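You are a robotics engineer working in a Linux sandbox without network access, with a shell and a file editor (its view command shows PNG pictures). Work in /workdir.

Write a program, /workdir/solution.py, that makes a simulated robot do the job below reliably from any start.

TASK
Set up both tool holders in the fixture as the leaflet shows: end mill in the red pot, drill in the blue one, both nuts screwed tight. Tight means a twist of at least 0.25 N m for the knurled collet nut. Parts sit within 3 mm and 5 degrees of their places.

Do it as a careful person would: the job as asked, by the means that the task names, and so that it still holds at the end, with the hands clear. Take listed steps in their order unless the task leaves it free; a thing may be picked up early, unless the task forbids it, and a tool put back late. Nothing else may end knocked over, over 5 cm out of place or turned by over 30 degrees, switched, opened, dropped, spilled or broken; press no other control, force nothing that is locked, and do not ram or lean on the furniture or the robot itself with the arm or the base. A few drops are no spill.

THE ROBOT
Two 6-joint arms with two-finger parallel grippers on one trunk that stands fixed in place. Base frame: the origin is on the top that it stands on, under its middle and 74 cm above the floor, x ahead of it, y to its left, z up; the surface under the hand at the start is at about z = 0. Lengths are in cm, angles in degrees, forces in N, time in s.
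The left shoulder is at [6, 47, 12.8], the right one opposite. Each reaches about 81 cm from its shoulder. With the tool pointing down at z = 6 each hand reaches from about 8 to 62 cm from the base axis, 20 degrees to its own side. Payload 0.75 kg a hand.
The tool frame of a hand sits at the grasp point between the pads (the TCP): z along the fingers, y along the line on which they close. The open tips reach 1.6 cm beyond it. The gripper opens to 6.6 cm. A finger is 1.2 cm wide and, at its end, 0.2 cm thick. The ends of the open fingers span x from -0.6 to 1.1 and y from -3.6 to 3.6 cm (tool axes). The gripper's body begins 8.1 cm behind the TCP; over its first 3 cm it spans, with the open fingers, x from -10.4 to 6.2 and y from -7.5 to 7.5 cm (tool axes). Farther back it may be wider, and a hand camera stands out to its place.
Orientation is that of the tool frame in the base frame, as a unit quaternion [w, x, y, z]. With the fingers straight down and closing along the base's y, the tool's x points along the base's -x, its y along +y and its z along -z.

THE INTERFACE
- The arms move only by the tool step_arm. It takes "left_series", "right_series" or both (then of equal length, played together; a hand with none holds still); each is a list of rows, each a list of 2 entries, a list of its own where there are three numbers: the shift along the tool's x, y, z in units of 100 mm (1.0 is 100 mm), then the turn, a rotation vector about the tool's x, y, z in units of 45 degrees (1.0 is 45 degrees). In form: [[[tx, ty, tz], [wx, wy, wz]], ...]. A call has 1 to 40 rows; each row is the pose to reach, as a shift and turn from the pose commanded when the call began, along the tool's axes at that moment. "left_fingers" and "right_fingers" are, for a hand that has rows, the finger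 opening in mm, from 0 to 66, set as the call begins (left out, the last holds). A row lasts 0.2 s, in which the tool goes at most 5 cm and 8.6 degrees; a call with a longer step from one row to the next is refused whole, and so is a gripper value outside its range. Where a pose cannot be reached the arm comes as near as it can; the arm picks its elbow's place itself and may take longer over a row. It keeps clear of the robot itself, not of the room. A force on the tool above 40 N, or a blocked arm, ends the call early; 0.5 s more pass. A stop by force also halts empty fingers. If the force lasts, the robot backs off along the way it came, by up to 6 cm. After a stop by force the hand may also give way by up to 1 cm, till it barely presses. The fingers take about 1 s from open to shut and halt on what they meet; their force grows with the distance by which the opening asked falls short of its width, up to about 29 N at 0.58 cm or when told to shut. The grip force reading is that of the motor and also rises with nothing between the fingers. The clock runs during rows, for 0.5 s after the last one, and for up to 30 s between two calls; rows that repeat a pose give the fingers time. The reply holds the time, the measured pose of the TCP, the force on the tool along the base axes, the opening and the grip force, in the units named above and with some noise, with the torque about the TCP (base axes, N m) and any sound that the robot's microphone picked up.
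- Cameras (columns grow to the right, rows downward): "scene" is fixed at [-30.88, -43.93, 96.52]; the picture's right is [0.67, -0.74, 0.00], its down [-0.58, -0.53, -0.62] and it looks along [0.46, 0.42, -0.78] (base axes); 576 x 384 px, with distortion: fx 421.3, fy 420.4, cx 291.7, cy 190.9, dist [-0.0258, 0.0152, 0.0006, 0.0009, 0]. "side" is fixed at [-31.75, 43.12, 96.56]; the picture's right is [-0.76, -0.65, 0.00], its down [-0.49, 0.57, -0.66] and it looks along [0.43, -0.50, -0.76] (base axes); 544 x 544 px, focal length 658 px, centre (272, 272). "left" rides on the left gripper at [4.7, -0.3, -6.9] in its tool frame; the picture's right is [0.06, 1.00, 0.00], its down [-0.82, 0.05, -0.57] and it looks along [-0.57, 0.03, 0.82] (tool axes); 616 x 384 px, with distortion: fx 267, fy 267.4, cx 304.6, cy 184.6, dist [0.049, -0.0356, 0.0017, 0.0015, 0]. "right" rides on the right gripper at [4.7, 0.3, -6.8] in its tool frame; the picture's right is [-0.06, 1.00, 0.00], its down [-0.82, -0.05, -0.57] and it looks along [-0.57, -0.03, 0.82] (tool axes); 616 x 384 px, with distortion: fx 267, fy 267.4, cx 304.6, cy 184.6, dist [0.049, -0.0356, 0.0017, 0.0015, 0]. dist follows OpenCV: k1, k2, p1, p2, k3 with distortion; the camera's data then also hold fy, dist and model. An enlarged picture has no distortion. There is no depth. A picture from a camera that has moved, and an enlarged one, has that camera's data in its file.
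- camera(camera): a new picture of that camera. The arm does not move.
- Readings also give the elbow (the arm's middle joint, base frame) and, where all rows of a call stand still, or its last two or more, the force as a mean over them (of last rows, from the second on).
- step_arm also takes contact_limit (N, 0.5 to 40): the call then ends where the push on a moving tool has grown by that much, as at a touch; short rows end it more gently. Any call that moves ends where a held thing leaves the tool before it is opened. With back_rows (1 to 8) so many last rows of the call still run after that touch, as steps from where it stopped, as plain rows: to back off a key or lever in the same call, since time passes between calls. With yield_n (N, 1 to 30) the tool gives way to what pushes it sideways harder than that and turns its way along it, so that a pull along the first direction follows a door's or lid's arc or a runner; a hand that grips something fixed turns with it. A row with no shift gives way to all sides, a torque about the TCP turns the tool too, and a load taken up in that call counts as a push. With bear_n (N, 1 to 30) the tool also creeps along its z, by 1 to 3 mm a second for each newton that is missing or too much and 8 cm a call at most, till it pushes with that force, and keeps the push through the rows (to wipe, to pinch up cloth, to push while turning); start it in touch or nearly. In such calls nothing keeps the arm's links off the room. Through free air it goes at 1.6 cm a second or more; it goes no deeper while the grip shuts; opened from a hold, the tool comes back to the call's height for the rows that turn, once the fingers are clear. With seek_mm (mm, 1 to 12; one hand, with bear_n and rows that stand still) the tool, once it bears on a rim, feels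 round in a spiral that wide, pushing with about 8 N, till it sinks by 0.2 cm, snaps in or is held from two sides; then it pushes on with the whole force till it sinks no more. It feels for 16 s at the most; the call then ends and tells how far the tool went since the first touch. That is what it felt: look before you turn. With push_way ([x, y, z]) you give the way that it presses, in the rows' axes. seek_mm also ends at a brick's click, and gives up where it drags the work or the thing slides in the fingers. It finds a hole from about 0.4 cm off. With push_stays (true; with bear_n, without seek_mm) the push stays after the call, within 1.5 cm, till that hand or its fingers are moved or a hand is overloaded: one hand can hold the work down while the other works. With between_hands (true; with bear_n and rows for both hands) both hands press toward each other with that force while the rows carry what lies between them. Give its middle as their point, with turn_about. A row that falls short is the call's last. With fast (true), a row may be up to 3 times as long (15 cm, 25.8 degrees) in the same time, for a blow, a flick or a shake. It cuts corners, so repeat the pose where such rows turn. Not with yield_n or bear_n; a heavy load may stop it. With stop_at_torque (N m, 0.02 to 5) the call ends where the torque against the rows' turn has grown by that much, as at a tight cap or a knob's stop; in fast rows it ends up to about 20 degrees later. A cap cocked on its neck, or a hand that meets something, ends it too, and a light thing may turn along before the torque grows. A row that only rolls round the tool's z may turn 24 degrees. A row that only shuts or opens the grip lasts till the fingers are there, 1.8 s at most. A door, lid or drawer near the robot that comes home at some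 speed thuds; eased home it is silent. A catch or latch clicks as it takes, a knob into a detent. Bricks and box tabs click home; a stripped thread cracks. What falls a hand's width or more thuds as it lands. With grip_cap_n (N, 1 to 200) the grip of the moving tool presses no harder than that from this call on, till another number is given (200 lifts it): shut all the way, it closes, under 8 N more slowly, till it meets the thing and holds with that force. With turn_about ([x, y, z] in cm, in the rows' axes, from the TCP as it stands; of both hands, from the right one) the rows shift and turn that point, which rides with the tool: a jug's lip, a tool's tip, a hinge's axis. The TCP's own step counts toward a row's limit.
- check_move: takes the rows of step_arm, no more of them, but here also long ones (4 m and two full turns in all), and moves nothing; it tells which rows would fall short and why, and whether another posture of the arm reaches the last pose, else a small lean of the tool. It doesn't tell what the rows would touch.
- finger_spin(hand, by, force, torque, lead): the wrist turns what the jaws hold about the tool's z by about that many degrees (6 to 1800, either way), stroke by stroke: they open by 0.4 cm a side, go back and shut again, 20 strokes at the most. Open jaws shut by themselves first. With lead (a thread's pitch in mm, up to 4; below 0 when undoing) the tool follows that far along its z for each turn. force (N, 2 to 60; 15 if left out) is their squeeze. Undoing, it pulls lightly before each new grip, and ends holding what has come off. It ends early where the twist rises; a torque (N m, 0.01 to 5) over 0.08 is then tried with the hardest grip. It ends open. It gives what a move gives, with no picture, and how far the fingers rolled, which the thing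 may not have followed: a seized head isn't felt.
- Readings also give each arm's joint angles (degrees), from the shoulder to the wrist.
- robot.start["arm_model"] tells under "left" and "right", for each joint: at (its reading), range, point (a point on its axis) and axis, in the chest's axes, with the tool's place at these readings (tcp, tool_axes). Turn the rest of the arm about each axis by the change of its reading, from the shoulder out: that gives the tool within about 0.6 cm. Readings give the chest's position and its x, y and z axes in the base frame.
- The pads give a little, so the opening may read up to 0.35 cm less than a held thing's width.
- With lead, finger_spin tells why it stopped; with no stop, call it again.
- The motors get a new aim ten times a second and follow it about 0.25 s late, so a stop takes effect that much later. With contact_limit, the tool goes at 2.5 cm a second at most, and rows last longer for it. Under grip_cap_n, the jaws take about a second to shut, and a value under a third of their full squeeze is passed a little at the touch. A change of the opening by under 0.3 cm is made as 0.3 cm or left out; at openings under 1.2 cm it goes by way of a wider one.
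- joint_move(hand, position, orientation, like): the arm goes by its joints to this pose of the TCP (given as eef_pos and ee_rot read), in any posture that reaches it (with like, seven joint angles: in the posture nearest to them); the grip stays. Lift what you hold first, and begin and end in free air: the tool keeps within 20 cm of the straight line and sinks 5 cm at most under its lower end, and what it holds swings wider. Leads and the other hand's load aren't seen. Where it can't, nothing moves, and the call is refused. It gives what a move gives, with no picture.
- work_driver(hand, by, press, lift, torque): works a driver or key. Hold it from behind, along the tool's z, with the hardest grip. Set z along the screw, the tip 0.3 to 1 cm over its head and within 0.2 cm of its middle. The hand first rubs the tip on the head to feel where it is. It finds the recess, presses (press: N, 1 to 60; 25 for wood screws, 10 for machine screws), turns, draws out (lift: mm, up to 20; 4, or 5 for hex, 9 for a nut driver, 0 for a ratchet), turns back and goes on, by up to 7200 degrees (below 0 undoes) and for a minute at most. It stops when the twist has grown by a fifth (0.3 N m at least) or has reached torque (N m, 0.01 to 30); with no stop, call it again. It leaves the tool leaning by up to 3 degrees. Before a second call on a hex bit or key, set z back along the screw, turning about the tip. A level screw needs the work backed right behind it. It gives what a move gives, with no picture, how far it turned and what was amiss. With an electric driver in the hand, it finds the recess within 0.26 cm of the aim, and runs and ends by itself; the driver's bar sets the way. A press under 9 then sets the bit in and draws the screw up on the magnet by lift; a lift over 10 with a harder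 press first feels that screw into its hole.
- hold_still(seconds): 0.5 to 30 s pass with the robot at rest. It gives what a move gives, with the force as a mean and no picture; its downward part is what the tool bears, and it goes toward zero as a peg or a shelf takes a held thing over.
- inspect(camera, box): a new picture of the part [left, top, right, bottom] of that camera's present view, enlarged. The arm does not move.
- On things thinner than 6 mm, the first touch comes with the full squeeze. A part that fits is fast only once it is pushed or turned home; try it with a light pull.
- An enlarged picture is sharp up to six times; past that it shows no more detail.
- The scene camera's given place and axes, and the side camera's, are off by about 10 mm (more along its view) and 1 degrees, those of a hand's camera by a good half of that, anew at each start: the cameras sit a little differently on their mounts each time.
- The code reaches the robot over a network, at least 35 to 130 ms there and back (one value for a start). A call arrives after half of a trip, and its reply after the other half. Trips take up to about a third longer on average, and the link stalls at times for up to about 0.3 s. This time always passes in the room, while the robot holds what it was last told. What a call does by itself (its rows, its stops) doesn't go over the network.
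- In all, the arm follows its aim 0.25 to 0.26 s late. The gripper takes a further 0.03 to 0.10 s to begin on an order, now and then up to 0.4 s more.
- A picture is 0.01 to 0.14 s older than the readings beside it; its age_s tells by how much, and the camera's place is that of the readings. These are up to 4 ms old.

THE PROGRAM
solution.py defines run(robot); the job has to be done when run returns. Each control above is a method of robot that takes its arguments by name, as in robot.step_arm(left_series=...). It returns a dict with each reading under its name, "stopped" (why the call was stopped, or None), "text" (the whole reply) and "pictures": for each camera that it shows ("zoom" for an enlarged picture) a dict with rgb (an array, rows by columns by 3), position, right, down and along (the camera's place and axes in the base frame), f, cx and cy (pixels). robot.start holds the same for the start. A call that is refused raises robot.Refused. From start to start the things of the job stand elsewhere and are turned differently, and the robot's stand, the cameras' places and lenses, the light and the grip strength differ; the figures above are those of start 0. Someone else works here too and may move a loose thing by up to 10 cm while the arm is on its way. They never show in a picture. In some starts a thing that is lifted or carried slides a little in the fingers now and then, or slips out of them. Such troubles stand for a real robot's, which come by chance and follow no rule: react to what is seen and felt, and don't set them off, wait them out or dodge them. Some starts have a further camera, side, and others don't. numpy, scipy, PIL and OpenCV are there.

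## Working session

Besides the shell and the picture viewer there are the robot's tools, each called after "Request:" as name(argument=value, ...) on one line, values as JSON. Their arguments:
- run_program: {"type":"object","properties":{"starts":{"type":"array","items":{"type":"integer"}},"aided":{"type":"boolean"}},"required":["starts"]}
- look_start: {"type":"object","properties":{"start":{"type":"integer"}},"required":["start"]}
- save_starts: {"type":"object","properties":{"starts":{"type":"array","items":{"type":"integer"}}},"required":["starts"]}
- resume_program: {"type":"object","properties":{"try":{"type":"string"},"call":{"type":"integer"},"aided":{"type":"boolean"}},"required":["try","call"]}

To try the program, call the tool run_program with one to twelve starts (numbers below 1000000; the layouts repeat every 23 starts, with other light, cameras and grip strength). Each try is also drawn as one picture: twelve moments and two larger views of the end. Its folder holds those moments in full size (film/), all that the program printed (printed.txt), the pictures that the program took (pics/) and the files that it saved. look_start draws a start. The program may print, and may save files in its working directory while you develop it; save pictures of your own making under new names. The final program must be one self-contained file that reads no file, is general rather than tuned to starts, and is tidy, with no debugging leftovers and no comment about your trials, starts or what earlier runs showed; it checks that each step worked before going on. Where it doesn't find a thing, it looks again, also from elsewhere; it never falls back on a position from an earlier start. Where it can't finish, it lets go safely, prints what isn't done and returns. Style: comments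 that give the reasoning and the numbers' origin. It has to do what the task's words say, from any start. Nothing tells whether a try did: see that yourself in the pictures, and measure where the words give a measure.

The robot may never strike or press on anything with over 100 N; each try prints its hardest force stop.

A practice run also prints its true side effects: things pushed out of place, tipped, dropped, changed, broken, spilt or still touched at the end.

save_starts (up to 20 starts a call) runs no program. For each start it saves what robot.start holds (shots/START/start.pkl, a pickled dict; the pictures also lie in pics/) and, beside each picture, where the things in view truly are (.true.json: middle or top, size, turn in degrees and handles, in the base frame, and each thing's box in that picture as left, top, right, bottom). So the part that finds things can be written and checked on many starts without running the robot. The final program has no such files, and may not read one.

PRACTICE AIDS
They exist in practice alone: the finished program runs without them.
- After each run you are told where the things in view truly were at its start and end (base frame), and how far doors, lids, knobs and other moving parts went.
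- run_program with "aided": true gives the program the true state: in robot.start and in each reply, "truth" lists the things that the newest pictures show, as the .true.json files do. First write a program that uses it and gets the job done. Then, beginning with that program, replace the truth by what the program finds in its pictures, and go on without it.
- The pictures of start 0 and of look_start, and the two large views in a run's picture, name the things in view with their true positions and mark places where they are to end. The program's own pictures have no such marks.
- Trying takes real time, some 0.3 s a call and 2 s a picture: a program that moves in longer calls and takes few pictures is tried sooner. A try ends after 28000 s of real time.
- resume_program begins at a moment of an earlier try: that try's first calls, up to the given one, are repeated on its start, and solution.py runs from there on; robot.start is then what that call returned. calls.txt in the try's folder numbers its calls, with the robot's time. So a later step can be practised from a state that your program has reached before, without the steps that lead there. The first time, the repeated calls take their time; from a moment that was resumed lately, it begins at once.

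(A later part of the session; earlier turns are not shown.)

```bash
cd /workdir; cat src/40_arm.py
```

```text
# ---------------------------------------------------------------------------------------------
# The arms. Lengths, ranges and joint order are those of robot.start["arm_model"].
# Joints: waist, shoulder, elbow, forearm roll, wrist pitch, wrist roll.
# ---------------------------------------------------------------------------------------------

UPPER_ARM, FOREARM, HAND = np.array([5.955, 0, 30]), 30.0, 20.0
JOINT_AXES = (2, 1, 1, 2, 1, 2)
LINKS = pose([(0, 0, 0), (0, 0, 0), UPPER_ARM, (0, 0, FOREARM), (0, 0, 0), (0, 0, 0)])
# The ranges, less 4 degrees so that an aim may lead the joint. The elbow, straight at 11
# degrees, is kept bent.
LOWEST = np.array([-171, -100, 24, -171, -101, -171]) * DEG
HIGHEST = np.array([171, 66, 174, 171, 122, 171]) * DEG
WIDE_OPEN = 6.6


def link_frames(q):
    """The frames of the six links and of the tool, seen from the shoulder."""
    frames, T = [], np.eye(4)
    for j, axis in enumerate(JOINT_AXES):
        a, b = (axis + 1) % 3, (axis + 2) % 3
        link = np.tile(LINKS[j], q.shape[:-1] + (1, 1))
        link[..., a, a] = link[..., b, b] = np.cos(q[..., j])
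        link[..., b, a] = np.sin(q[..., j])
        link[..., a, b] = -link[..., b, a]
        T = T @ link
        frames.append(T)
    return np.stack(frames + [T @ pose(HAND * Z)], -3)


def joint_angles(T):
    """Joints for tool poses seen from the shoulder, elbow up and wrist bent down; nan if too far."""
    wrist = T[..., :3, 3] - HAND * T[..., :3, 2]
    out, far = np.hypot(wrist[..., 0], wrist[..., 1]), np.linalg.norm(wrist, axis=-1)
    length, bend = np.linalg.norm(UPPER_ARM), np.arctan2(UPPER_ARM[0], UPPER_ARM[2])
    cosine = (far ** 2 + length ** 2 - FOREARM ** 2) / (2 * far * length)
    upper = np.arctan2(out, wrist[..., 2]) - np.arccos(np.clip(cosine, -1, 1))
    fore = np.arctan2(out - length * np.sin(upper), wrist[..., 2] - length * np.cos(upper))
    M = inverse(spin(Z, heading(wrist)) @ spin(Y, fore)) @ T
    q = np.stack([heading(wrist), upper - bend, fore - upper + bend, heading(M[..., :2, 2]),
                  np.arccos(np.clip(M[..., 2, 2], -1, 1)), np.arctan2(M[..., 2, 1], -M[..., 2, 0])], -1)
    return np.where(np.abs(cosine)[..., None] < 1, q, np.nan)


def jacobian(frames):
    """Twist of the tool (shift of the TCP, turn) per radian of each joint, one joint a row."""
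    axes = np.stack([frames[..., j, :3, axis] for j, axis in enumerate(JOINT_AXES)], -2)
    return np.concatenate([np.cross(axes, frames[..., 6:, :3, 3] - frames[..., :6, :3, 3]), axes], -1)


def gravity_torques(q, load):
    """N m on each joint. Link masses (kg) are rough; the calibration scales what they cause."""
    frames = link_frames(q)
    axes, torques = jacobian(frames)[..., 3:], 0
    for link, middle, mass in ((1, (3, 0, 21), 0.8), (2, (0, 0, 16), 0.75), (5, (-1, 0, 10), 0.8),
                               (5, (0, 0, HAND), load)):
        lever = place(frames[..., link, :, :], middle)[..., None, :] - frames[..., :6, :3, 3]
        arm = (np.cross(Z, lever) * axes).sum(-1) * (np.arange(6) <= link)
        torques = torques + 0.098 * np.asarray(mass)[..., None] * arm
    return torques


def told_camera(picture):
    axes = np.array([picture[axis] for axis in ('right', 'down', 'along')]).T
    return pose(picture['position'], Rotation.from_matrix(axes).as_rotvec())


def balls(points, radius):
    points = np.asarray(points, float).reshape(-1, 3)
    return np.c_[points, np.full(len(points), radius)]


@lru_cache(maxsize=32)
def body_balls(opening):
    """Balls (x, y, z, radius) that cover the upper arm, the forearm and the hand, by frame."""
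    upper = np.vstack([balls(grid((0,), (0,), (14, 18, 22, 26)), 2.2),
                       balls(grid((0, 3, 6), (-1.8, 1.8), (30,)), 2.2)])
    fore = balls(grid((0,), (0,), np.linspace(2, 30, 8)), 4)
    fingers = []
    for back in (0, 0.4, 0.8, 1.3, 1.9, 2.6, 3.4, 4.3, 5.3, 6.4, 7.5, 8.7):
        low, high = finger_corners(back)[[0, 3]]
        counts = np.ceil((high - low)[:2] / (0.5 + 0.15 * back)).astype(int) + 1
        section = grid(*map(np.linspace, low[:2], high[:2], counts), low[2:])
        fingers.append(section[((section == low) | (section == high))[:, :2].any(1)])
    fingers = np.vstack(fingers) + (0, opening / 2, 0)
    # The body is the box that the robot's description gives; then the wrist motor and the camera.
    body = grid(np.linspace(-9.2, 5, 9), np.linspace(-6.3, 6.3, 8), (-9.3, -11.5))
    hand = [balls([fingers, fingers * (1, -1, 1)], 0), balls(body, 1.2),
            balls(grid((-4, 0), (-2, 2), (-15, -19)), 4), balls(grid((5.4,), (-1, 1), (-7.9,)), 2.3)]
    return {1: upper, 2: fore, 6: np.vstack(hand)}


class Arm:
    """One arm: what it reads, where it truly is, and how to make it go where it should.

    q always means joint readings. The readings are off by degrees, so true poses come from a
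    model with joint offsets, give under load, and shifts of the foot and of the camera, which is
    fitted anew whenever the hand's camera sees the fixture."""

    # Expected sizes of the model's terms: offsets, give per N m, foot twist, camera twist.
    SPREAD = np.r_[[4 * DEG] * 6, np.array([0.01, 0.15, 0.2, 1, 1, 0.01]) * DEG,
                   [0.8] * 3, [0.7 * DEG] * 3, [0.04] * 3, [0.2 * DEG] * 3]

    def __init__(self, robot, side):
        self.robot, self.side = robot, side
        self.sign = 1 if side == 'left' else -1
        self.shoulder = pose((6, 47 * self.sign, 12.8))
        self.terms, self.sightings, self.load = np.zeros(24), [], 0.0
        self.read(robot.start)
        self.lose_aim()
        picture = robot.start['pictures'][side]
        self.told_mount = inverse(self.nominal(self.q)) @ told_camera(picture)
        self.seat = self.mount = self.told_mount
        self.table_colour = table_colour(colour_features(picture['rgb']), np.array([-0.27, -0.09, 4.4]))
        self.first_view = View(picture, self)

    def nominal(self, q):
        return self.shoulder @ link_frames(q)[..., 6, :, :]

    def read(self, reply):
        """Take the readings. Joints and tool pose are both rounded, so they are averaged."""
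        self.reply = reply
        q = np.delete(reply[self.side + '_joint angles'], 2) * DEG
        q *= np.where([1, 0, 0, 1, 0, 1], -self.sign, 1)
        frames = self.shoulder @ link_frames(q)
        turn = Rotation.from_quat(np.roll(reply[self.side + '_ee_rot'], -1))
        miss = np.r_[reply[self.side + '_eef_pos'] - frames[6, :3, 3],
                     (turn * Rotation.from_matrix(frames[6, :3, :3]).inv()).as_rotvec()]
        scale = 0.03 * DEG / np.r_[[0.01] * 3, [0.04 * DEG] * 3]
        J = jacobian(frames) * scale
        self.q = q + np.linalg.solve(J @ J.T + np.eye(6), J @ (miss * scale))
        self.opening = reply[self.side + '_grip_width']
        self.squeeze = reply[self.side + '_grasp_force']

    # -- where the arm truly is ---------------------------------------------------------------

    def frames_at(self, q, load, terms=None):
        terms = self.terms if terms is None else terms
        true = q + terms[..., :6] + terms[..., 6:12] * gravity_torques(q, load)
        return (self.shoulder @ twist(terms[..., 12:18]))[..., None, :, :] @ link_frames(true)

    def tool_at(self, q, load):
        return self.frames_at(q, load)[..., 6, :, :]

    @property
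    def tool(self):
        return self.tool_at(self.q, self.load)

    def solve(self, T):
        """The readings at which the tool truly is at T; nan where it cannot get there."""
        true = joint_angles(inverse(self.shoulder @ twist(self.terms[12:18])) @ T)
        q = true - self.terms[:6]
        for _ in range(2):
            q = true - self.terms[:6] - self.terms[6:12] * gravity_torques(q, self.load)
        # A nearly straight wrist would make the two roll joints whirl, so that is ruled out too.
        good = ((q > LOWEST) & (q < HIGHEST)).all(-1) & (q[..., 4] > 14 * DEG)
        return np.where(good[..., None], q, np.nan)

    def look(self, box=None):
        if box is None:
            reply = self.robot.camera(camera=self.side)
        else:
            reply = self.robot.inspect(camera=self.side, box=box)
        picture = reply['pictures'][self.side if box is None else 'zoom']
        # The joints creep a little at rest; the picture's own data say where they are now.
        self.q = joint_angles(inverse(self.shoulder) @ told_camera(picture) @ inverse(self.told_mount))
        return View(picture, self)

    def find_mount(self, view):
        """Find where the camera sits on the hand, from the fingers in its picture."""
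        edges, best = FingerEdges(view.opening), None
        # The mount is off by up to 1.5 cm, or 50 px, so the fit begins from the best of many shifts.
        shifts = grid(*[np.linspace(-1.6, 1.6, 17)] * 3)
        local = place(inverse(self.mount) @ pose(shifts), edges.rows[::3, :3])
        uv = view.project(local)
        along = view.project(local + 0.01 * rotate(inverse(self.mount), edges.rows[::3, 3:])) - uv
        u, v = np.moveaxis(np.clip(uv + 0.5, 0, view.size - 1).astype(int), -1, 0)
        distance = view.edge_distance[np.round(heading(along) / np.pi * 8).astype(int) % 8, v, u]
        for shift in shifts[np.argsort(np.minimum(distance, 8).mean(1, dtype=float))[:6]]:
            fit = Fit(edges, view.tool @ pose(shift), [view], None,
                      np.diag([0.5] * 3 + [0.4 * DEG] * 3), reaches=(8, 5, 3, 2, 2))
            best = fit if best is None or fit.support > best.support else best
        if best.support > 0.7:
            self.seat = self.mount = inverse(best.T) @ view.T
            view.place()
        return best.support > 0.7

    def misfits(self, terms, stands):
        """For rows of model terms and fixture poses: the sightings' errors, in standard deviations.

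        The model misses by about 0.5 mm and 0.15 degrees, but alike at like postures; so the
        newest sighting is trusted most, and the model is exact where the hand is now."""
        q, load, seen, covariance = map(np.array, zip(*self.sightings))
        apart = np.minimum(np.abs(q - q[-1]).max(1) / (20 * DEG), 1)
        apart[:-1] = np.maximum(apart[:-1], 0.4)
        miss = (0.1 + apart)[:, None] * np.r_[[0.05] * 3, [0.15 * DEG] * 3]
        whiten = np.linalg.inv(np.linalg.cholesky(covariance + miss[..., None] ** 2 * np.eye(6)))
        cameras = self.frames_at(q, load, terms)[..., 6, :, :] @ self.seat @ twist(terms[..., 18:])
        errors = (whiten @ untwist(inverse(cameras) @ stands @ inverse(seen))[..., None])[..., 0]
        # A sighting that is over 5 deviations off is probably wrong, and counts for less.
        return (errors / np.sqrt(1 + (errors[0] ** 2).sum(1) / 25)[:, None]).reshape(len(terms), -1)

    def add_sighting(self, view, fit):
        """Note the fixture's pose in the camera's frame, with the covariance of a twist there."""
        lever = place(inverse(view.T), place(fit.T, FIXTURE.middle))
        R = view.T[:3, :3].T
        A = np.block([[R, np.cross(lever, R.T).T], [np.zeros((3, 3)), R]])
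        covariance = A @ np.linalg.inv(fit.weight + np.eye(6) * 1e-2) @ A.T
        self.sightings.append((view.q, view.load, inverse(view.T) @ fit.T, covariance))

    # -- moving -------------------------------------------------------------------------------

    def lead(self, q, way):
        """How far the aims must lead the joints to drag them to q, each going its way (+1, -1).

        Measured with small steps: the soft servos sag with the torque on them, and friction,
        which grows with that torque, holds a joint till the aim is some tenths of a degree away."""
        torque = gravity_torques(q, self.load)
        sag = torque * (0, 0.2, 0.08, 0.4, 0.3, 0)
        band = np.array([0.16, 0.52, 0.1, 0.12, 0.19, 0.21]) + np.abs(torque) * (0, 0.09, 0.1, 0.09, 0, 0)
        return (way * band - sag) * DEG

    def lose_aim(self):
        """After a stop the robot's own aim is unknown; begin again from the likeliest."""
        self.way, self.moves = np.zeros(6), 0
        self.aim = self.q + self.lead(self.q, self.way)

    def send(self, aims, opening=None, **options):
        """Play joint aims as rows. True unless the robot stopped early."""
        for first in range(0, len(aims), 40):
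            chunk = aims[first:first + 40]
            steps = untwist(inverse(self.nominal(self.aim)) @ self.nominal(chunk))
            rows = (steps / np.repeat([10, 45 * DEG], 3)).reshape(-1, 2, 3).tolist()
            options[self.side + '_series'] = rows
            if opening is not None:
                options[self.side + '_fingers'] = float(np.clip(opening, 0, WIDE_OPEN) * 10)
            self.read(self.robot.step_arm(**options))
            if self.reply['stopped'] or 'out of reach' in self.reply['text']:
                self.lose_aim()
                return False
            self.aim = chunk[-1]
        return True

    def follow(self, path, speed=20.0, free=True, turning=None, **options):
        """Go through the joint waypoints at up to speed cm/s and turning degrees/s. Rows count from
        the robot's own aim, which is never told: after a free move, the readings correct it."""
        path, aims, moved = np.vstack([self.q, path]), [self.aim], np.zeros(6, bool)
        # In fine work, a joint that goes on as it last went keeps the lead that it has now.
        onward = self.way * (not free)
        extra = self.aim - self.q - self.lead(self.q, self.way)
        for a, b in zip(path, path[1:]):
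            moving = np.abs(b - a) > 0.02 * DEG
            self.way, moved = np.where(moving, np.sign(b - a), self.way), moved | moving
            leg = np.linspace(a, b, 2 + int(np.abs(b - a).max() / (2 * DEG)))
            aims += list(np.where(moved, leg + self.lead(leg, self.way) + extra * (self.way == onward), self.aim))
        aims = np.array(aims)
        poses = self.nominal(aims)
        steps = untwist(inverse(poses[:-1]) @ poses[1:])
        # A row lasts 0.2 s and may turn 8.6 degrees; slow moves turn more slowly too.
        turning = turning or min(37.5, 7.5 + 2.5 * speed)
        cost = np.maximum(np.linalg.norm(steps[:, :3], axis=1) / (0.2 * speed),
                          np.linalg.norm(steps[:, 3:], axis=1) / (0.2 * turning * DEG))
        cost = np.r_[0, np.cumsum(cost + 1e-9)]
        # Easing in and out keeps the soft arm and what hangs in the fingers from swinging.
        count = int(np.ceil(cost[-1])) + 2
        pace = np.minimum(np.minimum(np.arange(count), np.arange(count)[::-1]) + 1, 3) / 3
        times = np.r_[np.cumsum(pace) / pace.sum(), 1] * cost[-1]
        done = self.send(np.array([np.interp(times, cost, joint) for joint in aims.T]).T, **options)
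        if done and free:
            self.moves += 1
            self.aim = self.aim - moved * (path[-1] - self.q) / min(self.moves + 0.1, 3)
        return done

    def line(self, goal, start=None):
        """Joint waypoints along which the tool goes straight to the goal; nan where it cannot."""
        start = self.tool if start is None else start
        step = untwist(inverse(start) @ goal)
        count = 1 + int(max(np.linalg.norm(step[:3]) / 1.0, np.linalg.norm(step[3:]) / (4 * DEG)))
        return self.solve(start @ twist(np.linspace(0, 1, count + 1)[1:, None] * step))

    def slack(self, way):
        """How far the aims have to go, each its way, before the joints begin to follow."""
        return np.maximum(way * (self.q + self.lead(self.q, way) - self.aim), 0.1 * DEG) * (way * self.way < way ** 2)

    def nudge(self, by):
        """Move the joints a little. The slack is only roughly known, so each nudge takes up half."""
        before, way = self.q, np.sign(by)
        done = self.send(np.tile(self.aim + by + way * self.slack(way) / 2, (2, 1)))
        self.way = np.where(way == 0, self.way, way * (way * (self.q - before) > 0.04 * DEG))
        return done

    def settle(self, point, target, tolerance, upward=0.4):
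        """Bring a point that rides with the tool to the target. Returns the miss that is left.

        A joint that is moved lands about 0.06 degrees off, and farther if it has slack to take up;
        so the set of joints is chosen that leaves the least miss with that counted in. A miss in
        height counts by the factor upward, and a degree of tilt counts as 0.7 mm."""
        weights = np.array([1, 1, upward, 4, 4, 4])
        for _ in range(10):
            frames = self.frames_at(self.q, self.load)
            miss = np.r_[target - place(frames[6], point), 0, 0, 0] * weights
            if not tolerance < np.linalg.norm(miss) < 1.0:
                break
            frames[6] = frames[6] @ pose(point)
            options = []
            for chosen in list(product((0, 1), repeat=6))[1:]:
                J = jacobian(frames) * np.outer(chosen, weights)
                by = np.linalg.solve(J @ J.T + np.eye(6), J @ miss)
                scatter = 0.06 * DEG + 0.2 * self.slack(np.sign(by))
                options.append((((by @ J - miss) ** 2).sum() + ((J * scatter[:, None]) ** 2).sum(), by))
            if not self.nudge(min(options, key=lambda option: option[0])[1]):
                break
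        return np.linalg.norm((target - place(self.tool, point)) * weights[:3])

    def carry(self, mass):
        """With another load, the joints no longer stand at the edge of their slack."""
        self.load, self.way = mass, np.zeros(6)

    def fingers(self, opening, force=200):
        """Open to that many cm, or shut (0) with at most that many N."""
        return self.send(np.array([self.aim]), opening, grip_cap_n=force)

    def spin(self, degrees, torque):
        """Screw on what is between the fingers, till the twist has risen to that many N m."""
        self.read(self.robot.finger_spin(hand=self.side, by=degrees, torque=torque, lead=1.5))
        self.lose_aim()

    def clearance(self, qs, things, opening=None, carried=None):
        """The least gap between arm and things at each of the postures qs.

        carried are more balls, in the tool's frame. The upper arm stands on the arm's own foot."""
        frames = self.frames_at(qs, self.load)
        body = dict(body_balls(round(self.opening if opening is None else opening, 1)))
        if carried is not None:
            body[6] = np.vstack([body[6], carried])
        points = np.concatenate([place(frames[:, link], b[:, :3]) for link, b in body.items()], 1)
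        radii = np.concatenate([b[:, 3] for b in body.values()])
        gaps = points[..., 2] - radii
        # The robot refuses to bring a hand within about 6 cm of its own upper arm's axis.
        hand = place(inverse(frames[:, 1]) @ frames[:, 6], body[6][:, :3])
        own = np.linalg.norm(hand - np.clip(hand[..., 2:], 0, 30) * Z, axis=-1) - body[6][:, 3] - 6
        gaps[:, 0] = np.minimum(gaps[:, 0], own.min(1))
        for thing in things:
            gaps = np.minimum(gaps, thing.gap(points.reshape(-1, 3)).reshape(len(qs), -1) - radii - thing.berth)
        return gaps.min(1)


def calibrate(arms, fixture, free):
    """Fit the arms' models to their sightings, and with free also the fixture's place."""
    spread = np.r_[np.tile(Arm.SPREAD, len(arms)), np.array([10, 10, 1]) * (1 if free else 1e-6)]
    x = np.r_[np.concatenate([arm.terms for arm in arms]), 0, 0, 0] / spread
    trials = 1e-4 * np.vstack([0 * x, np.eye(len(x))])[:, None]

    def unpack(x):
        values = x * spread
        stand = fixture.T @ pose(values[..., -3:] * (1, 1, 0), values[..., -3:] * Z)
        return np.split(values[..., :-3], len(arms), -1), stand

    for _ in range(4):
        terms, stands = unpack(x + trials)
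        errors = np.hstack([arm.misfits(own, stands) for arm, own in zip(arms, terms)])
        J = (errors[1:] - errors[0]) / 1e-4
        x = x - np.linalg.solve(J @ J.T + np.eye(len(x)), J @ errors[0] + x)
    terms, fixture.T = unpack(x)
    for arm, own in zip(arms, terms):
        arm.terms, arm.mount = own, arm.seat @ twist(own[18:])
```

```bash
cd /workdir; cat src/50_bench.py
```

```text
# ---------------------------------------------------------------------------------------------
# The bench: what is known of it, getting about over it, and finding things on it.
# ---------------------------------------------------------------------------------------------

class Stuck(Exception):
    """A step could not be done this time."""


class Unseen(Stuck):
    """There is no place to take a picture from."""


class Lost(Stuck):
    """A thing was looked for all over the bench in vain."""


def area(xs, ys, step):
    return grid(np.arange(*xs, step), np.arange(*ys, step))


# How far a guess may be off (shift, turn): for what stands flat, and for what may lean or lie.
FLAT = np.diag([1, 1, 0.02, 0.002, 0.002, 0.12])
LOOSE = np.diag([0.6, 0.6, 0.5, 0.15, 0.15, 0.15])
SMALL = np.diag([0.4, 0.4, 0.2, 0.05, 0.05, 0.15])

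# To find a thing: its solid, the paint that tells it from others, its rests (on the table, on the
# board, in the board's holes or in the stand), the spots to try first, and how coarse these are.
Kind = namedtuple('Kind', 'solid mark rests home spread')
LEFT_SIDE, RIGHT_SIDE = area((-10, 42), (-2, 44), 1.0), area((-2, 36), (-42, -8), 0.5)
TABLE_TOP = area((-21, 57), (-64, 57), 0.5)
KINDS = {
    'leaflet': Kind(LEAFLET, 'paper', resting(LEAFLET, [13.3], yaws=36), area((32, 54), (-28, 16), 2), FLAT),
    'board': Kind(BOARD, 'cream', resting(BOARD, [1.18], yaws=24)[:12], area((0, 36), (-42, -8), 1.5), FLAT),
    'stand': Kind(STAND, 'cream', resting(STAND, [4.41], yaws=24)[:12], area((-4, 38), (0, 38), 1.5), FLAT),
}
for colour, coat in (('blue', 'gold'), ('red', 'violet')):
    collet, cutter = COLLETS[colour], CUTTERS[colour]
    KINDS[colour, 'holder'] = Kind(HOLDER, None, np.concatenate(
        [resting(HOLDER, [6.45, 8]), resting(HOLDER, [2.2], [78, 90], 24)]), LEFT_SIDE, LOOSE)
    KINDS[colour, 'collet'] = Kind(collet, colour, np.concatenate(
        [resting(collet, [1.7, 2.5, 3.8]), resting(collet, [1.15, 3.25], [83], 12)]), RIGHT_SIDE, SMALL)
    KINDS[colour, 'cutter'] = Kind(cutter, coat, np.concatenate(
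        [resting(cutter, [4.9]), resting(cutter, [0.5, 2.6], [90], 24)]), RIGHT_SIDE, SMALL)
    KINDS[colour, 'nut'] = Kind(NUT, 'black', resting(NUT, [1.2, 3.3]), RIGHT_SIDE, SMALL)

# Until it is found, the leaflet may be anywhere at the back. Parts may be moved at any time, so
# the hands travel above a standing holder's height on the left and a cutter's on the right.
UNSEEN_LEAFLET = Thing(Solid([block('other', (28, 58), (-42, 28), (0, 27.5))]))
LITTER = [Thing(Solid([block('other', (-14, 42), ys, (-20, top))]))
          for ys, top in (((-4, 44), 13.5), ((-44, 0), 9))]


def tool_attitude(arm, point, tilt=0.0, lean=0.0, roll=0.0):
    """The tool pointing down over a point, tilted outward, leant sideways and rolled."""
    bearing = heading(point - arm.shoulder[:3, 3])
    return spin(Z, bearing) @ spin(Y, np.pi - tilt) @ spin(X, lean) @ spin(Z, roll)


def effort(a, b):
    """Roughly the seconds that a move from the joints a to b takes."""
    return (np.abs(b - a) * (3.0, 3.0, 2.5, 1.6, 1.6, 1.6)).max(-1)


def duration(path):
    return effort(path[:-1], path[1:]).sum()


def join_trees(trees, clear):
    """Grow two lists of paths, each from one end of a move, toward random postures till they meet."""
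    ends = np.array([tree[0][0] for tree in trees])
    low = np.maximum(ends.min(0) - np.array([20, 25, 40, 40, 40, 60]) * DEG, LOWEST)
    high = np.minimum(ends.max(0) + np.array([20, 25, 40, 40, 40, 60]) * DEG, HIGHEST)
    low[4] = max(low[4], 15 * DEG)

    def nearest(tree, q):
        return tree[effort(np.array([path[-1] for path in tree]), q).argmin()]

    for turn in range(600):
        target = RNG.uniform(low, high)
        branch = nearest(trees[turn % 2], target)
        q = branch[-1] + (target - branch[-1]) * min(1, 0.7 / effort(branch[-1], target))
        if clear(branch[-1], q):
            trees[turn % 2].append(branch + [q])
            a, b = (nearest(tree, q) for tree in trees)
            if clear(a[-1], b[-1]):
                return np.array(a + b[::-1])
    return None


def shortened(path, clear):
    """The path with random corners cut."""
    for _ in range(30):
        i, j = np.sort(RNG.integers(len(path) - 1, size=2))
        a, b = (path[k] + RNG.choice([0, 0.5, 1]) * (path[k + 1] - path[k]) for k in (i, j))
        cut = np.vstack([path[:i + 1], a, b, path[j + 1:]])
        if duration(cut) < duration(path) - 0.05 and clear(a, b):
            path = cut[np.r_[True, effort(cut[:-1], cut[1:]) > 1e-9]]
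    return path


def at_rest(name, T):
    """A small part that is nearly upright is exactly so, on the table, in the board or on it."""
    if name[1] not in BOARD_PLACES or T[2, 2] < np.cos(12 * DEG):
        return T
    middle, floors = place(T, KINDS[name].solid.middle), np.array([0, 0.8, 2.08])
    floor = floors[np.abs(floors - T[2, 3]).argmin()]
    return pose((middle[0], middle[1], floor)) if abs(floor - T[2, 3]) < 0.5 else T


def turns_of(solid):
    """The turns about its own axis at which a part looks different."""
    return spin(Z, np.arange(0, 180, 7.5 if solid is HOLDER else 180) * DEG)


def some(points, count):
    return points[RNG.permutation(len(points))[:count]]


class Bench:
    """things are the places of all that is found, views the pictures that still hold good,
    and held is the name of what is in a hand, with its pose in the tool's frame."""

    def __init__(self, robot):
        self.left, self.right = Arm(robot, 'left'), Arm(robot, 'right')
        self.things, self.views, self.held, self.active = {}, [], {}, self.left

    def known(self, *but):
        return [thing for name, thing in self.things.items() if name not in but] + ROOM

    def obstacles(self, *but):
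        return self.known(*but, *self.held) + ([] if 'leaflet' in self.things else [UNSEEN_LEAFLET])

    def cargo(self):
        """Balls round what is held, in the tool's frame."""
        for name, grip in self.held.items():
            solid = KINDS[name].solid
            along = np.linspace(solid.low[2], solid.high[2], 7)
            return balls(place(grip, np.outer(along, Z)), solid.high[1])
        return None

    # -- getting about ------------------------------------------------------------------------

    def route(self, arm, goal, margin=2.0):
        """Joint waypoints to the goal that keep the margin, or None.

        The margin allows for the sag and lag of a moving arm. Over an end that is itself nearer
        to something, the path need only not come nearer still."""
        ends = np.array([arm.q, goal])
        tools = arm.tool_at(ends, arm.load)
        rules = [(things, cargo, slope, arm.clearance(ends, things, carried=cargo) - 0.3)
                 for things, cargo, slope in ((LITTER, None, 1.0), (self.obstacles(), self.cargo(), 0.15))]

        def clear(a, b):
            qs = np.linspace(a, b, 3 + int(effort(a, b) / 0.1))
            away = np.linalg.norm(arm.tool_at(qs, arm.load)[:, None, :2, 3] - tools[:, :2, 3], axis=2)
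            return all((arm.clearance(qs[k::3], things, carried=cargo)
                        >= np.minimum(margin, (gaps + slope * away[k::3]).min(1))).all()
                       for k in range(3) for things, cargo, slope, gaps in rules)

        # Mostly it is enough to rise at the one end and come down at the other.
        trees = []
        for end, tool in zip(ends, tools):
            rises = arm.solve(pose(np.outer((3, 6, 10, 15, 20), Z)) @ tool)
            trees.append([[end]] + [[end, q] for q in rises if np.isfinite(q).all() and clear(end, q)])
        paths = [np.array(a + b[::-1]) for a, b in product(*trees)]
        for path, (a, b) in sorted(zip(paths, product(*trees)), key=lambda item: duration(item[0])):
            if clear(a[-1], b[-1]):
                return path[1:]
        path = join_trees(trees, clear)
        return None if path is None else shortened(path, clear)[1:]

    def move(self, arm, path, speed, **options):
        if path is None or not np.isfinite(path).all():
            raise Stuck(f'no clear way for the {arm.side} arm')
        if not arm.follow(path, speed, **options):
            raise Stuck(f'the {arm.side} arm was stopped ({arm.reply["stopped"] or "out of reach"})')

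    def travel(self, arm, goal, speed=20.0, **options):
        path = self.route(arm, goal)
        self.move(arm, self.route(arm, goal, margin=1.0) if path is None else path, speed, **options)

    def park(self, arm):
        """High at the arm's own side, where it is in nobody's way."""
        goal = np.array([-5 * arm.sign, 0, 75, 0, 105, 0]) * DEG
        if effort(arm.q, goal) > 0.2:
            self.travel(arm, goal)

    def use(self, arm):
        """Only one arm is over the bench at a time."""
        self.park(self.left if arm is self.right else self.right)
        self.active = arm
        return arm

    def arm_for(self, point):
        """The arm on that point's side. The middle of the bench is as good for either."""
        return self.use(self.active if abs(point[1] + 3) < 11 else self.left if point[1] > 0 else self.right)

    # -- looking ------------------------------------------------------------------------------

    def sees(self, view, camera, points, but=()):
        """Which points a hand's camera at this pose would show, its fingers as in the view."""
        seen = view.shows(place(inverse(camera), points))
        for thing in self.known(*but):
            seen[seen] = ~thing.hides(camera[:3, 3], points[seen])
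        return seen

    def look_at(self, arm, points, distance, earlier=(), but=(), slant=0.0):
        """Take a picture of the points, as near and as slanted as asked if there is room for that."""
        for scale, least in ((1, slant), (1.25, slant / 2), (1.6, 0)):
            for q in self.viewpoints(arm, points, distance * scale, earlier, but, least):
                path = self.route(arm, q)
                if path is not None:
                    self.move(arm, path, 20, opening=WIDE_OPEN)
                    return self.look(arm)
        raise Unseen(f'no place for the {arm.side} hand to look from')

    def viewpoints(self, arm, points, distance, earlier, but, slant):
        """The best few postures in which the camera shows the points, and from another side than
        in the earlier views. slant is the least angle of the line of sight from the vertical."""
        need, before = np.ones(len(points)), []
        for view in earlier:
            rays = points - view.eye
            seen = self.sees(view, view.T, points, but) & (np.linalg.norm(rays, axis=1) < 1.6 * distance)
            need = need * np.where(seen, 0.45, 1)
            before.append((seen, rays))
        count = 800
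        aims = points[RNG.choice(len(points), count, p=need / need.sum())]
        aims = (aims + np.average(points, 0, need)) / 2
        attitudes = RNG.uniform(-1, 1, (3, count)) * [[50], [35], [140]] * DEG
        cameras = tool_attitude(arm, aims, *attitudes) @ arm.mount
        # The upper middle of the picture, 15 degrees off the camera's axis, is clear of the fingers.
        sight = rotate(cameras, [(0, -0.26, 0.97)])[:, 0]
        cameras[:, :3, 3] = aims - sight * distance * RNG.uniform(0.9, 1.35, (count, 1))
        qs = arm.solve(cameras @ inverse(arm.mount))
        slants = angle_between(sight, -Z)
        good = np.flatnonzero(np.isfinite(qs[:, 0]) & (slants >= slant) & (slants < 60 * DEG))
        if len(good):
            good = good[arm.clearance(qs[good], self.obstacles() + LITTER, WIDE_OPEN) > 2.0][:80]
        merit = np.zeros(len(good))
        for i, k in enumerate(good):
            rays = points - cameras[k, :3, 3]
            worth = need * self.sees(arm.first_view, cameras[k], points, but)
            worth *= np.minimum(1, 1.2 * distance / np.linalg.norm(rays, axis=1)) ** 2
            for seen, old in before:
                worth *= np.where(seen, np.minimum(1, 0.2 + angle_between(rays, old) / (35 * DEG)), 1)
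            merit[i] = worth.sum() / (6 + effort(arm.q, qs[k]))
        return qs[good[np.argsort(-merit)[:min(3, (merit > 0).sum())]]]

    def look_over(self, arm, name, earlier=(), slant=0.0):
        """Take a close picture of a thing whose place is known."""
        thing = self.things[name]
        axis = np.outer(np.linspace(0, thing.solid.high[2], 30), Z)
        points = place(thing.T, np.vstack([some(thing.solid.creases[:, :3], 100), axis]))
        points = points[np.min([other.gap(points) for other in self.known(name)], 0) > 0.1]
        return self.look_at(arm, some(points, 40), 18 + thing.solid.radius, earlier, [name], slant)

    def look(self, arm, shifted=False):
        """Take a picture; where it shows the fixture, that sharpens the arm's calibration.

        The fixture stands loose. With shifted, it is taken to have moved instead of the arm to be off."""
        view = arm.look()
        for name, grip in self.held.items():
            self.things[name].T = view.tool @ grip
        fit = None
        if len(arm.sightings) >= 3:
            fit = Fit(FIXTURE, self.things['fixture'].T, [view], self.known('fixture'), LOOSE / 3)
        if fit is None or shifted and fit.support < 0.7:
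            fit = self.sight_fixture(view) or fit
        view.anchored = fit is not None and fit.support > 0.62 and fit.count > 80
        if view.anchored:
            middle = place(fit.T, 6 * Z)
            flat = pose(middle * (1, 1, 0), heading(fit.T[:3, 0]) * Z)
            fixture = self.things.setdefault('fixture', Thing(FIXTURE, flat))
            if shifted:
                self.shift_fixture(flat)
            arm.add_sighting(view, fit)
            # Once other things are placed by it, the fixture's place is no longer open to change.
            free = len(self.things) == 1
            arms = [one for one in (self.left, self.right) if one.sightings] if free else [arm]
            calibrate(arms, fixture, free)
            view.place()
        self.views.append(view)
        return view

    def shift_fixture(self, T):
        """Move the fixture and what is in it to T, and rewrite the sightings as if it had always been there."""
        before = self.things['fixture'].T
        for arm in (self.left, self.right):
            arm.sightings = [(q, load, seen @ inverse(before) @ T, spread) for q, load, seen, spread in arm.sightings]
        for name, thing in self.things.items():
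            if (np.abs(place(inverse(before), thing.middle)[:2]) < FIXTURE.high[:2]).all() and name not in self.held:
                thing.T = T @ inverse(before) @ thing.T
        self.views.clear()

    def sight_fixture(self, view):
        """Search a view for the fixture. An uncalibrated hand may point 10 degrees off, which is
        7 cm sideways and 3 cm in height at the table."""
        view.expect([TABLE] + ROOM)
        rests = resting(FIXTURE, FIXTURE.middle[2] + np.array([-3, 0, 3]), yaws=20)
        if 'fixture' in self.things:
            rests = rests[angle_between(rests[:, :3, 0], self.things['fixture'].T[:3, 0]) < 30 * DEG]
        found = search(FIXTURE, rests, area((0, 34), (-26, 16), 1.5), [view], LOOSE * 1.5)
        fits = [Fit(FIXTURE, T, [view], ROOM, LOOSE * 2, (8, 6, 4, 3, 2, 2)) for T in found]
        # True fits score 1.3 to 1.8 in edges and colours together, chance fits under 1.1.
        scores = [(fit.support + view.rate(FIXTURE, fit.T[None])[0]) * (fit.count > 250) for fit in fits]
        return fits[np.argmax(scores)] if max(scores, default=0) > 1.25 else None

    def get_bearings(self, arm):
        """Find the camera's mount and the fixture, and calibrate the arm on four sightings."""
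        mounted, views = arm.find_mount(arm.first_view), []
        for _ in range(10):
            if 'fixture' in self.things:
                points = place(self.things['fixture'].T, some(FIXTURE.creases[:, :3], 50))
            else:
                points = np.insert(area((6, 28), (-16, 6), 4), 2, 4, axis=1)
            views.append(self.look_at(arm, points, 32, views, ['fixture'], 15 * DEG))
            if not mounted:
                arm.sightings.clear()
                mounted = arm.find_mount(views[-1])
            if len(arm.sightings) >= 4:
                return
        raise Stuck(f'the {arm.side} hand cannot make out its fingers and the fixture')

    # -- finding ------------------------------------------------------------------------------

    def candidates(self, name, views, last, spots):
        """Poses for a thing, the likeliest first: near its last one, at its places on the board,
        and only then at any of the spots."""
        solid, _, rests, _, spread = KINDS[name]
        guesses = [] if last is None else [last.T]
        if name[1] in BOARD_PLACES and 'board' in self.things:
            guesses += list(self.things['board'].T @ pose(BOARD_PLACES[name[1]]))
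        polished = [polish(solid, T[None], views, spread * 0.6) for T in guesses]
        yield from (T for T, score in sorted(polished, key=lambda item: -item[1]) if score > 0)
        yield from search(solid, rests, spots, views, spread, 4)

    def spot(self, name, spots, last=None, doubted=()):
        """Search the views for a thing. Its likeliest pose or None, and whether that is sure."""
        solid, mark, _, _, spread = KINDS[name]
        views, others = self.views[-14:], self.known(name)
        for view in views:
            view.place()
            view.expect([TABLE] + others)
        for T in self.candidates(name, views, last, spots) if views else ():
            # The right part agrees by 0.4 or more in a near view, a wrong one by -0.4 or less.
            middle, share = place(T, solid.middle), agreement(solid, T, views, mark)
            taken = any(twin.solid is solid and np.linalg.norm(middle - twin.middle) < 2.5 for twin in others)
            if share < -0.3 or taken or sum(np.linalg.norm(middle - point) < 1.5 for point in doubted) > 2:
                continue
            # From beyond 35 cm a small part is only a dozen pixels wide.
            votes = [view for view in views if view.rate(solid, T[None], 3)[0] > 0.2
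                     and np.linalg.norm(view.eye - middle) < 32 + 2 * solid.radius]
            if max(view.rate(solid, T[None], 3)[0] for view in views) < 0.2:
                continue
            rays = np.array([view.eye - middle for view in votes])
            if share < 0.2 or len(votes) < 2 or angle_between(rays[:, None], rays).max() < 25 * DEG:
                return T, False
            fit = Fit(solid, T, votes, others, spread / 2)
            return at_rest(name, fit.T), fit.support > 0.5
        return None, False

    def find(self, name):
        """Look about till a thing is found: round where it last was, then on its own side of the
        bench, then all over. Where it seems to be gets a closer look, three at most for one place."""
        kind, last, doubted = KINDS[name], self.things.pop(name, None), []
        regions = [kind.home] * 6
        if last is not None:
            regions = [TABLE_TOP[np.linalg.norm(TABLE_TOP - last.middle[:2], axis=1) < 16]] * 3 + regions[3:]
        if not isinstance(name, str):
            left, front = TABLE_TOP[:, 1] > 0, TABLE_TOP[:, 0] > 15
            regions += [TABLE_TOP[part] for part in (left & front, left & ~front, ~left & ~front, ~left & front)
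                        for _ in range(3)]
        for region in regions:
            points = np.insert(some(region, 120), 2, 2, axis=1)
            for glance in range(4):
                T, sure = self.spot(name, region, last, doubted)
                if sure:
                    self.things[name] = Thing(kind.solid, T)
                    return
                if T is None or glance == 3:
                    break
                doubted.append(place(T, kind.solid.middle))
                self.glance(place(T, some(kind.solid.creases[:, :3], 120)), 18 + kind.solid.radius, 25 * DEG)
            self.glance(points, 32, 0)
        raise Lost(f'the {describe(name)} is not to be seen')

    def glance(self, points, distance, slant):
        """Look at the points from a new side, if a hand can get to see them at all."""
        with suppress(Unseen):
            self.look_at(self.arm_for(points.mean(0)), points, distance, self.views, slant=slant)


def describe(name):
    if isinstance(name, str):
        return name
    colour, part = name
    return {'red': 'end mill', 'blue': 'drill'}[colour] if part == 'cutter' else f'{part} for the {colour} pot'
```

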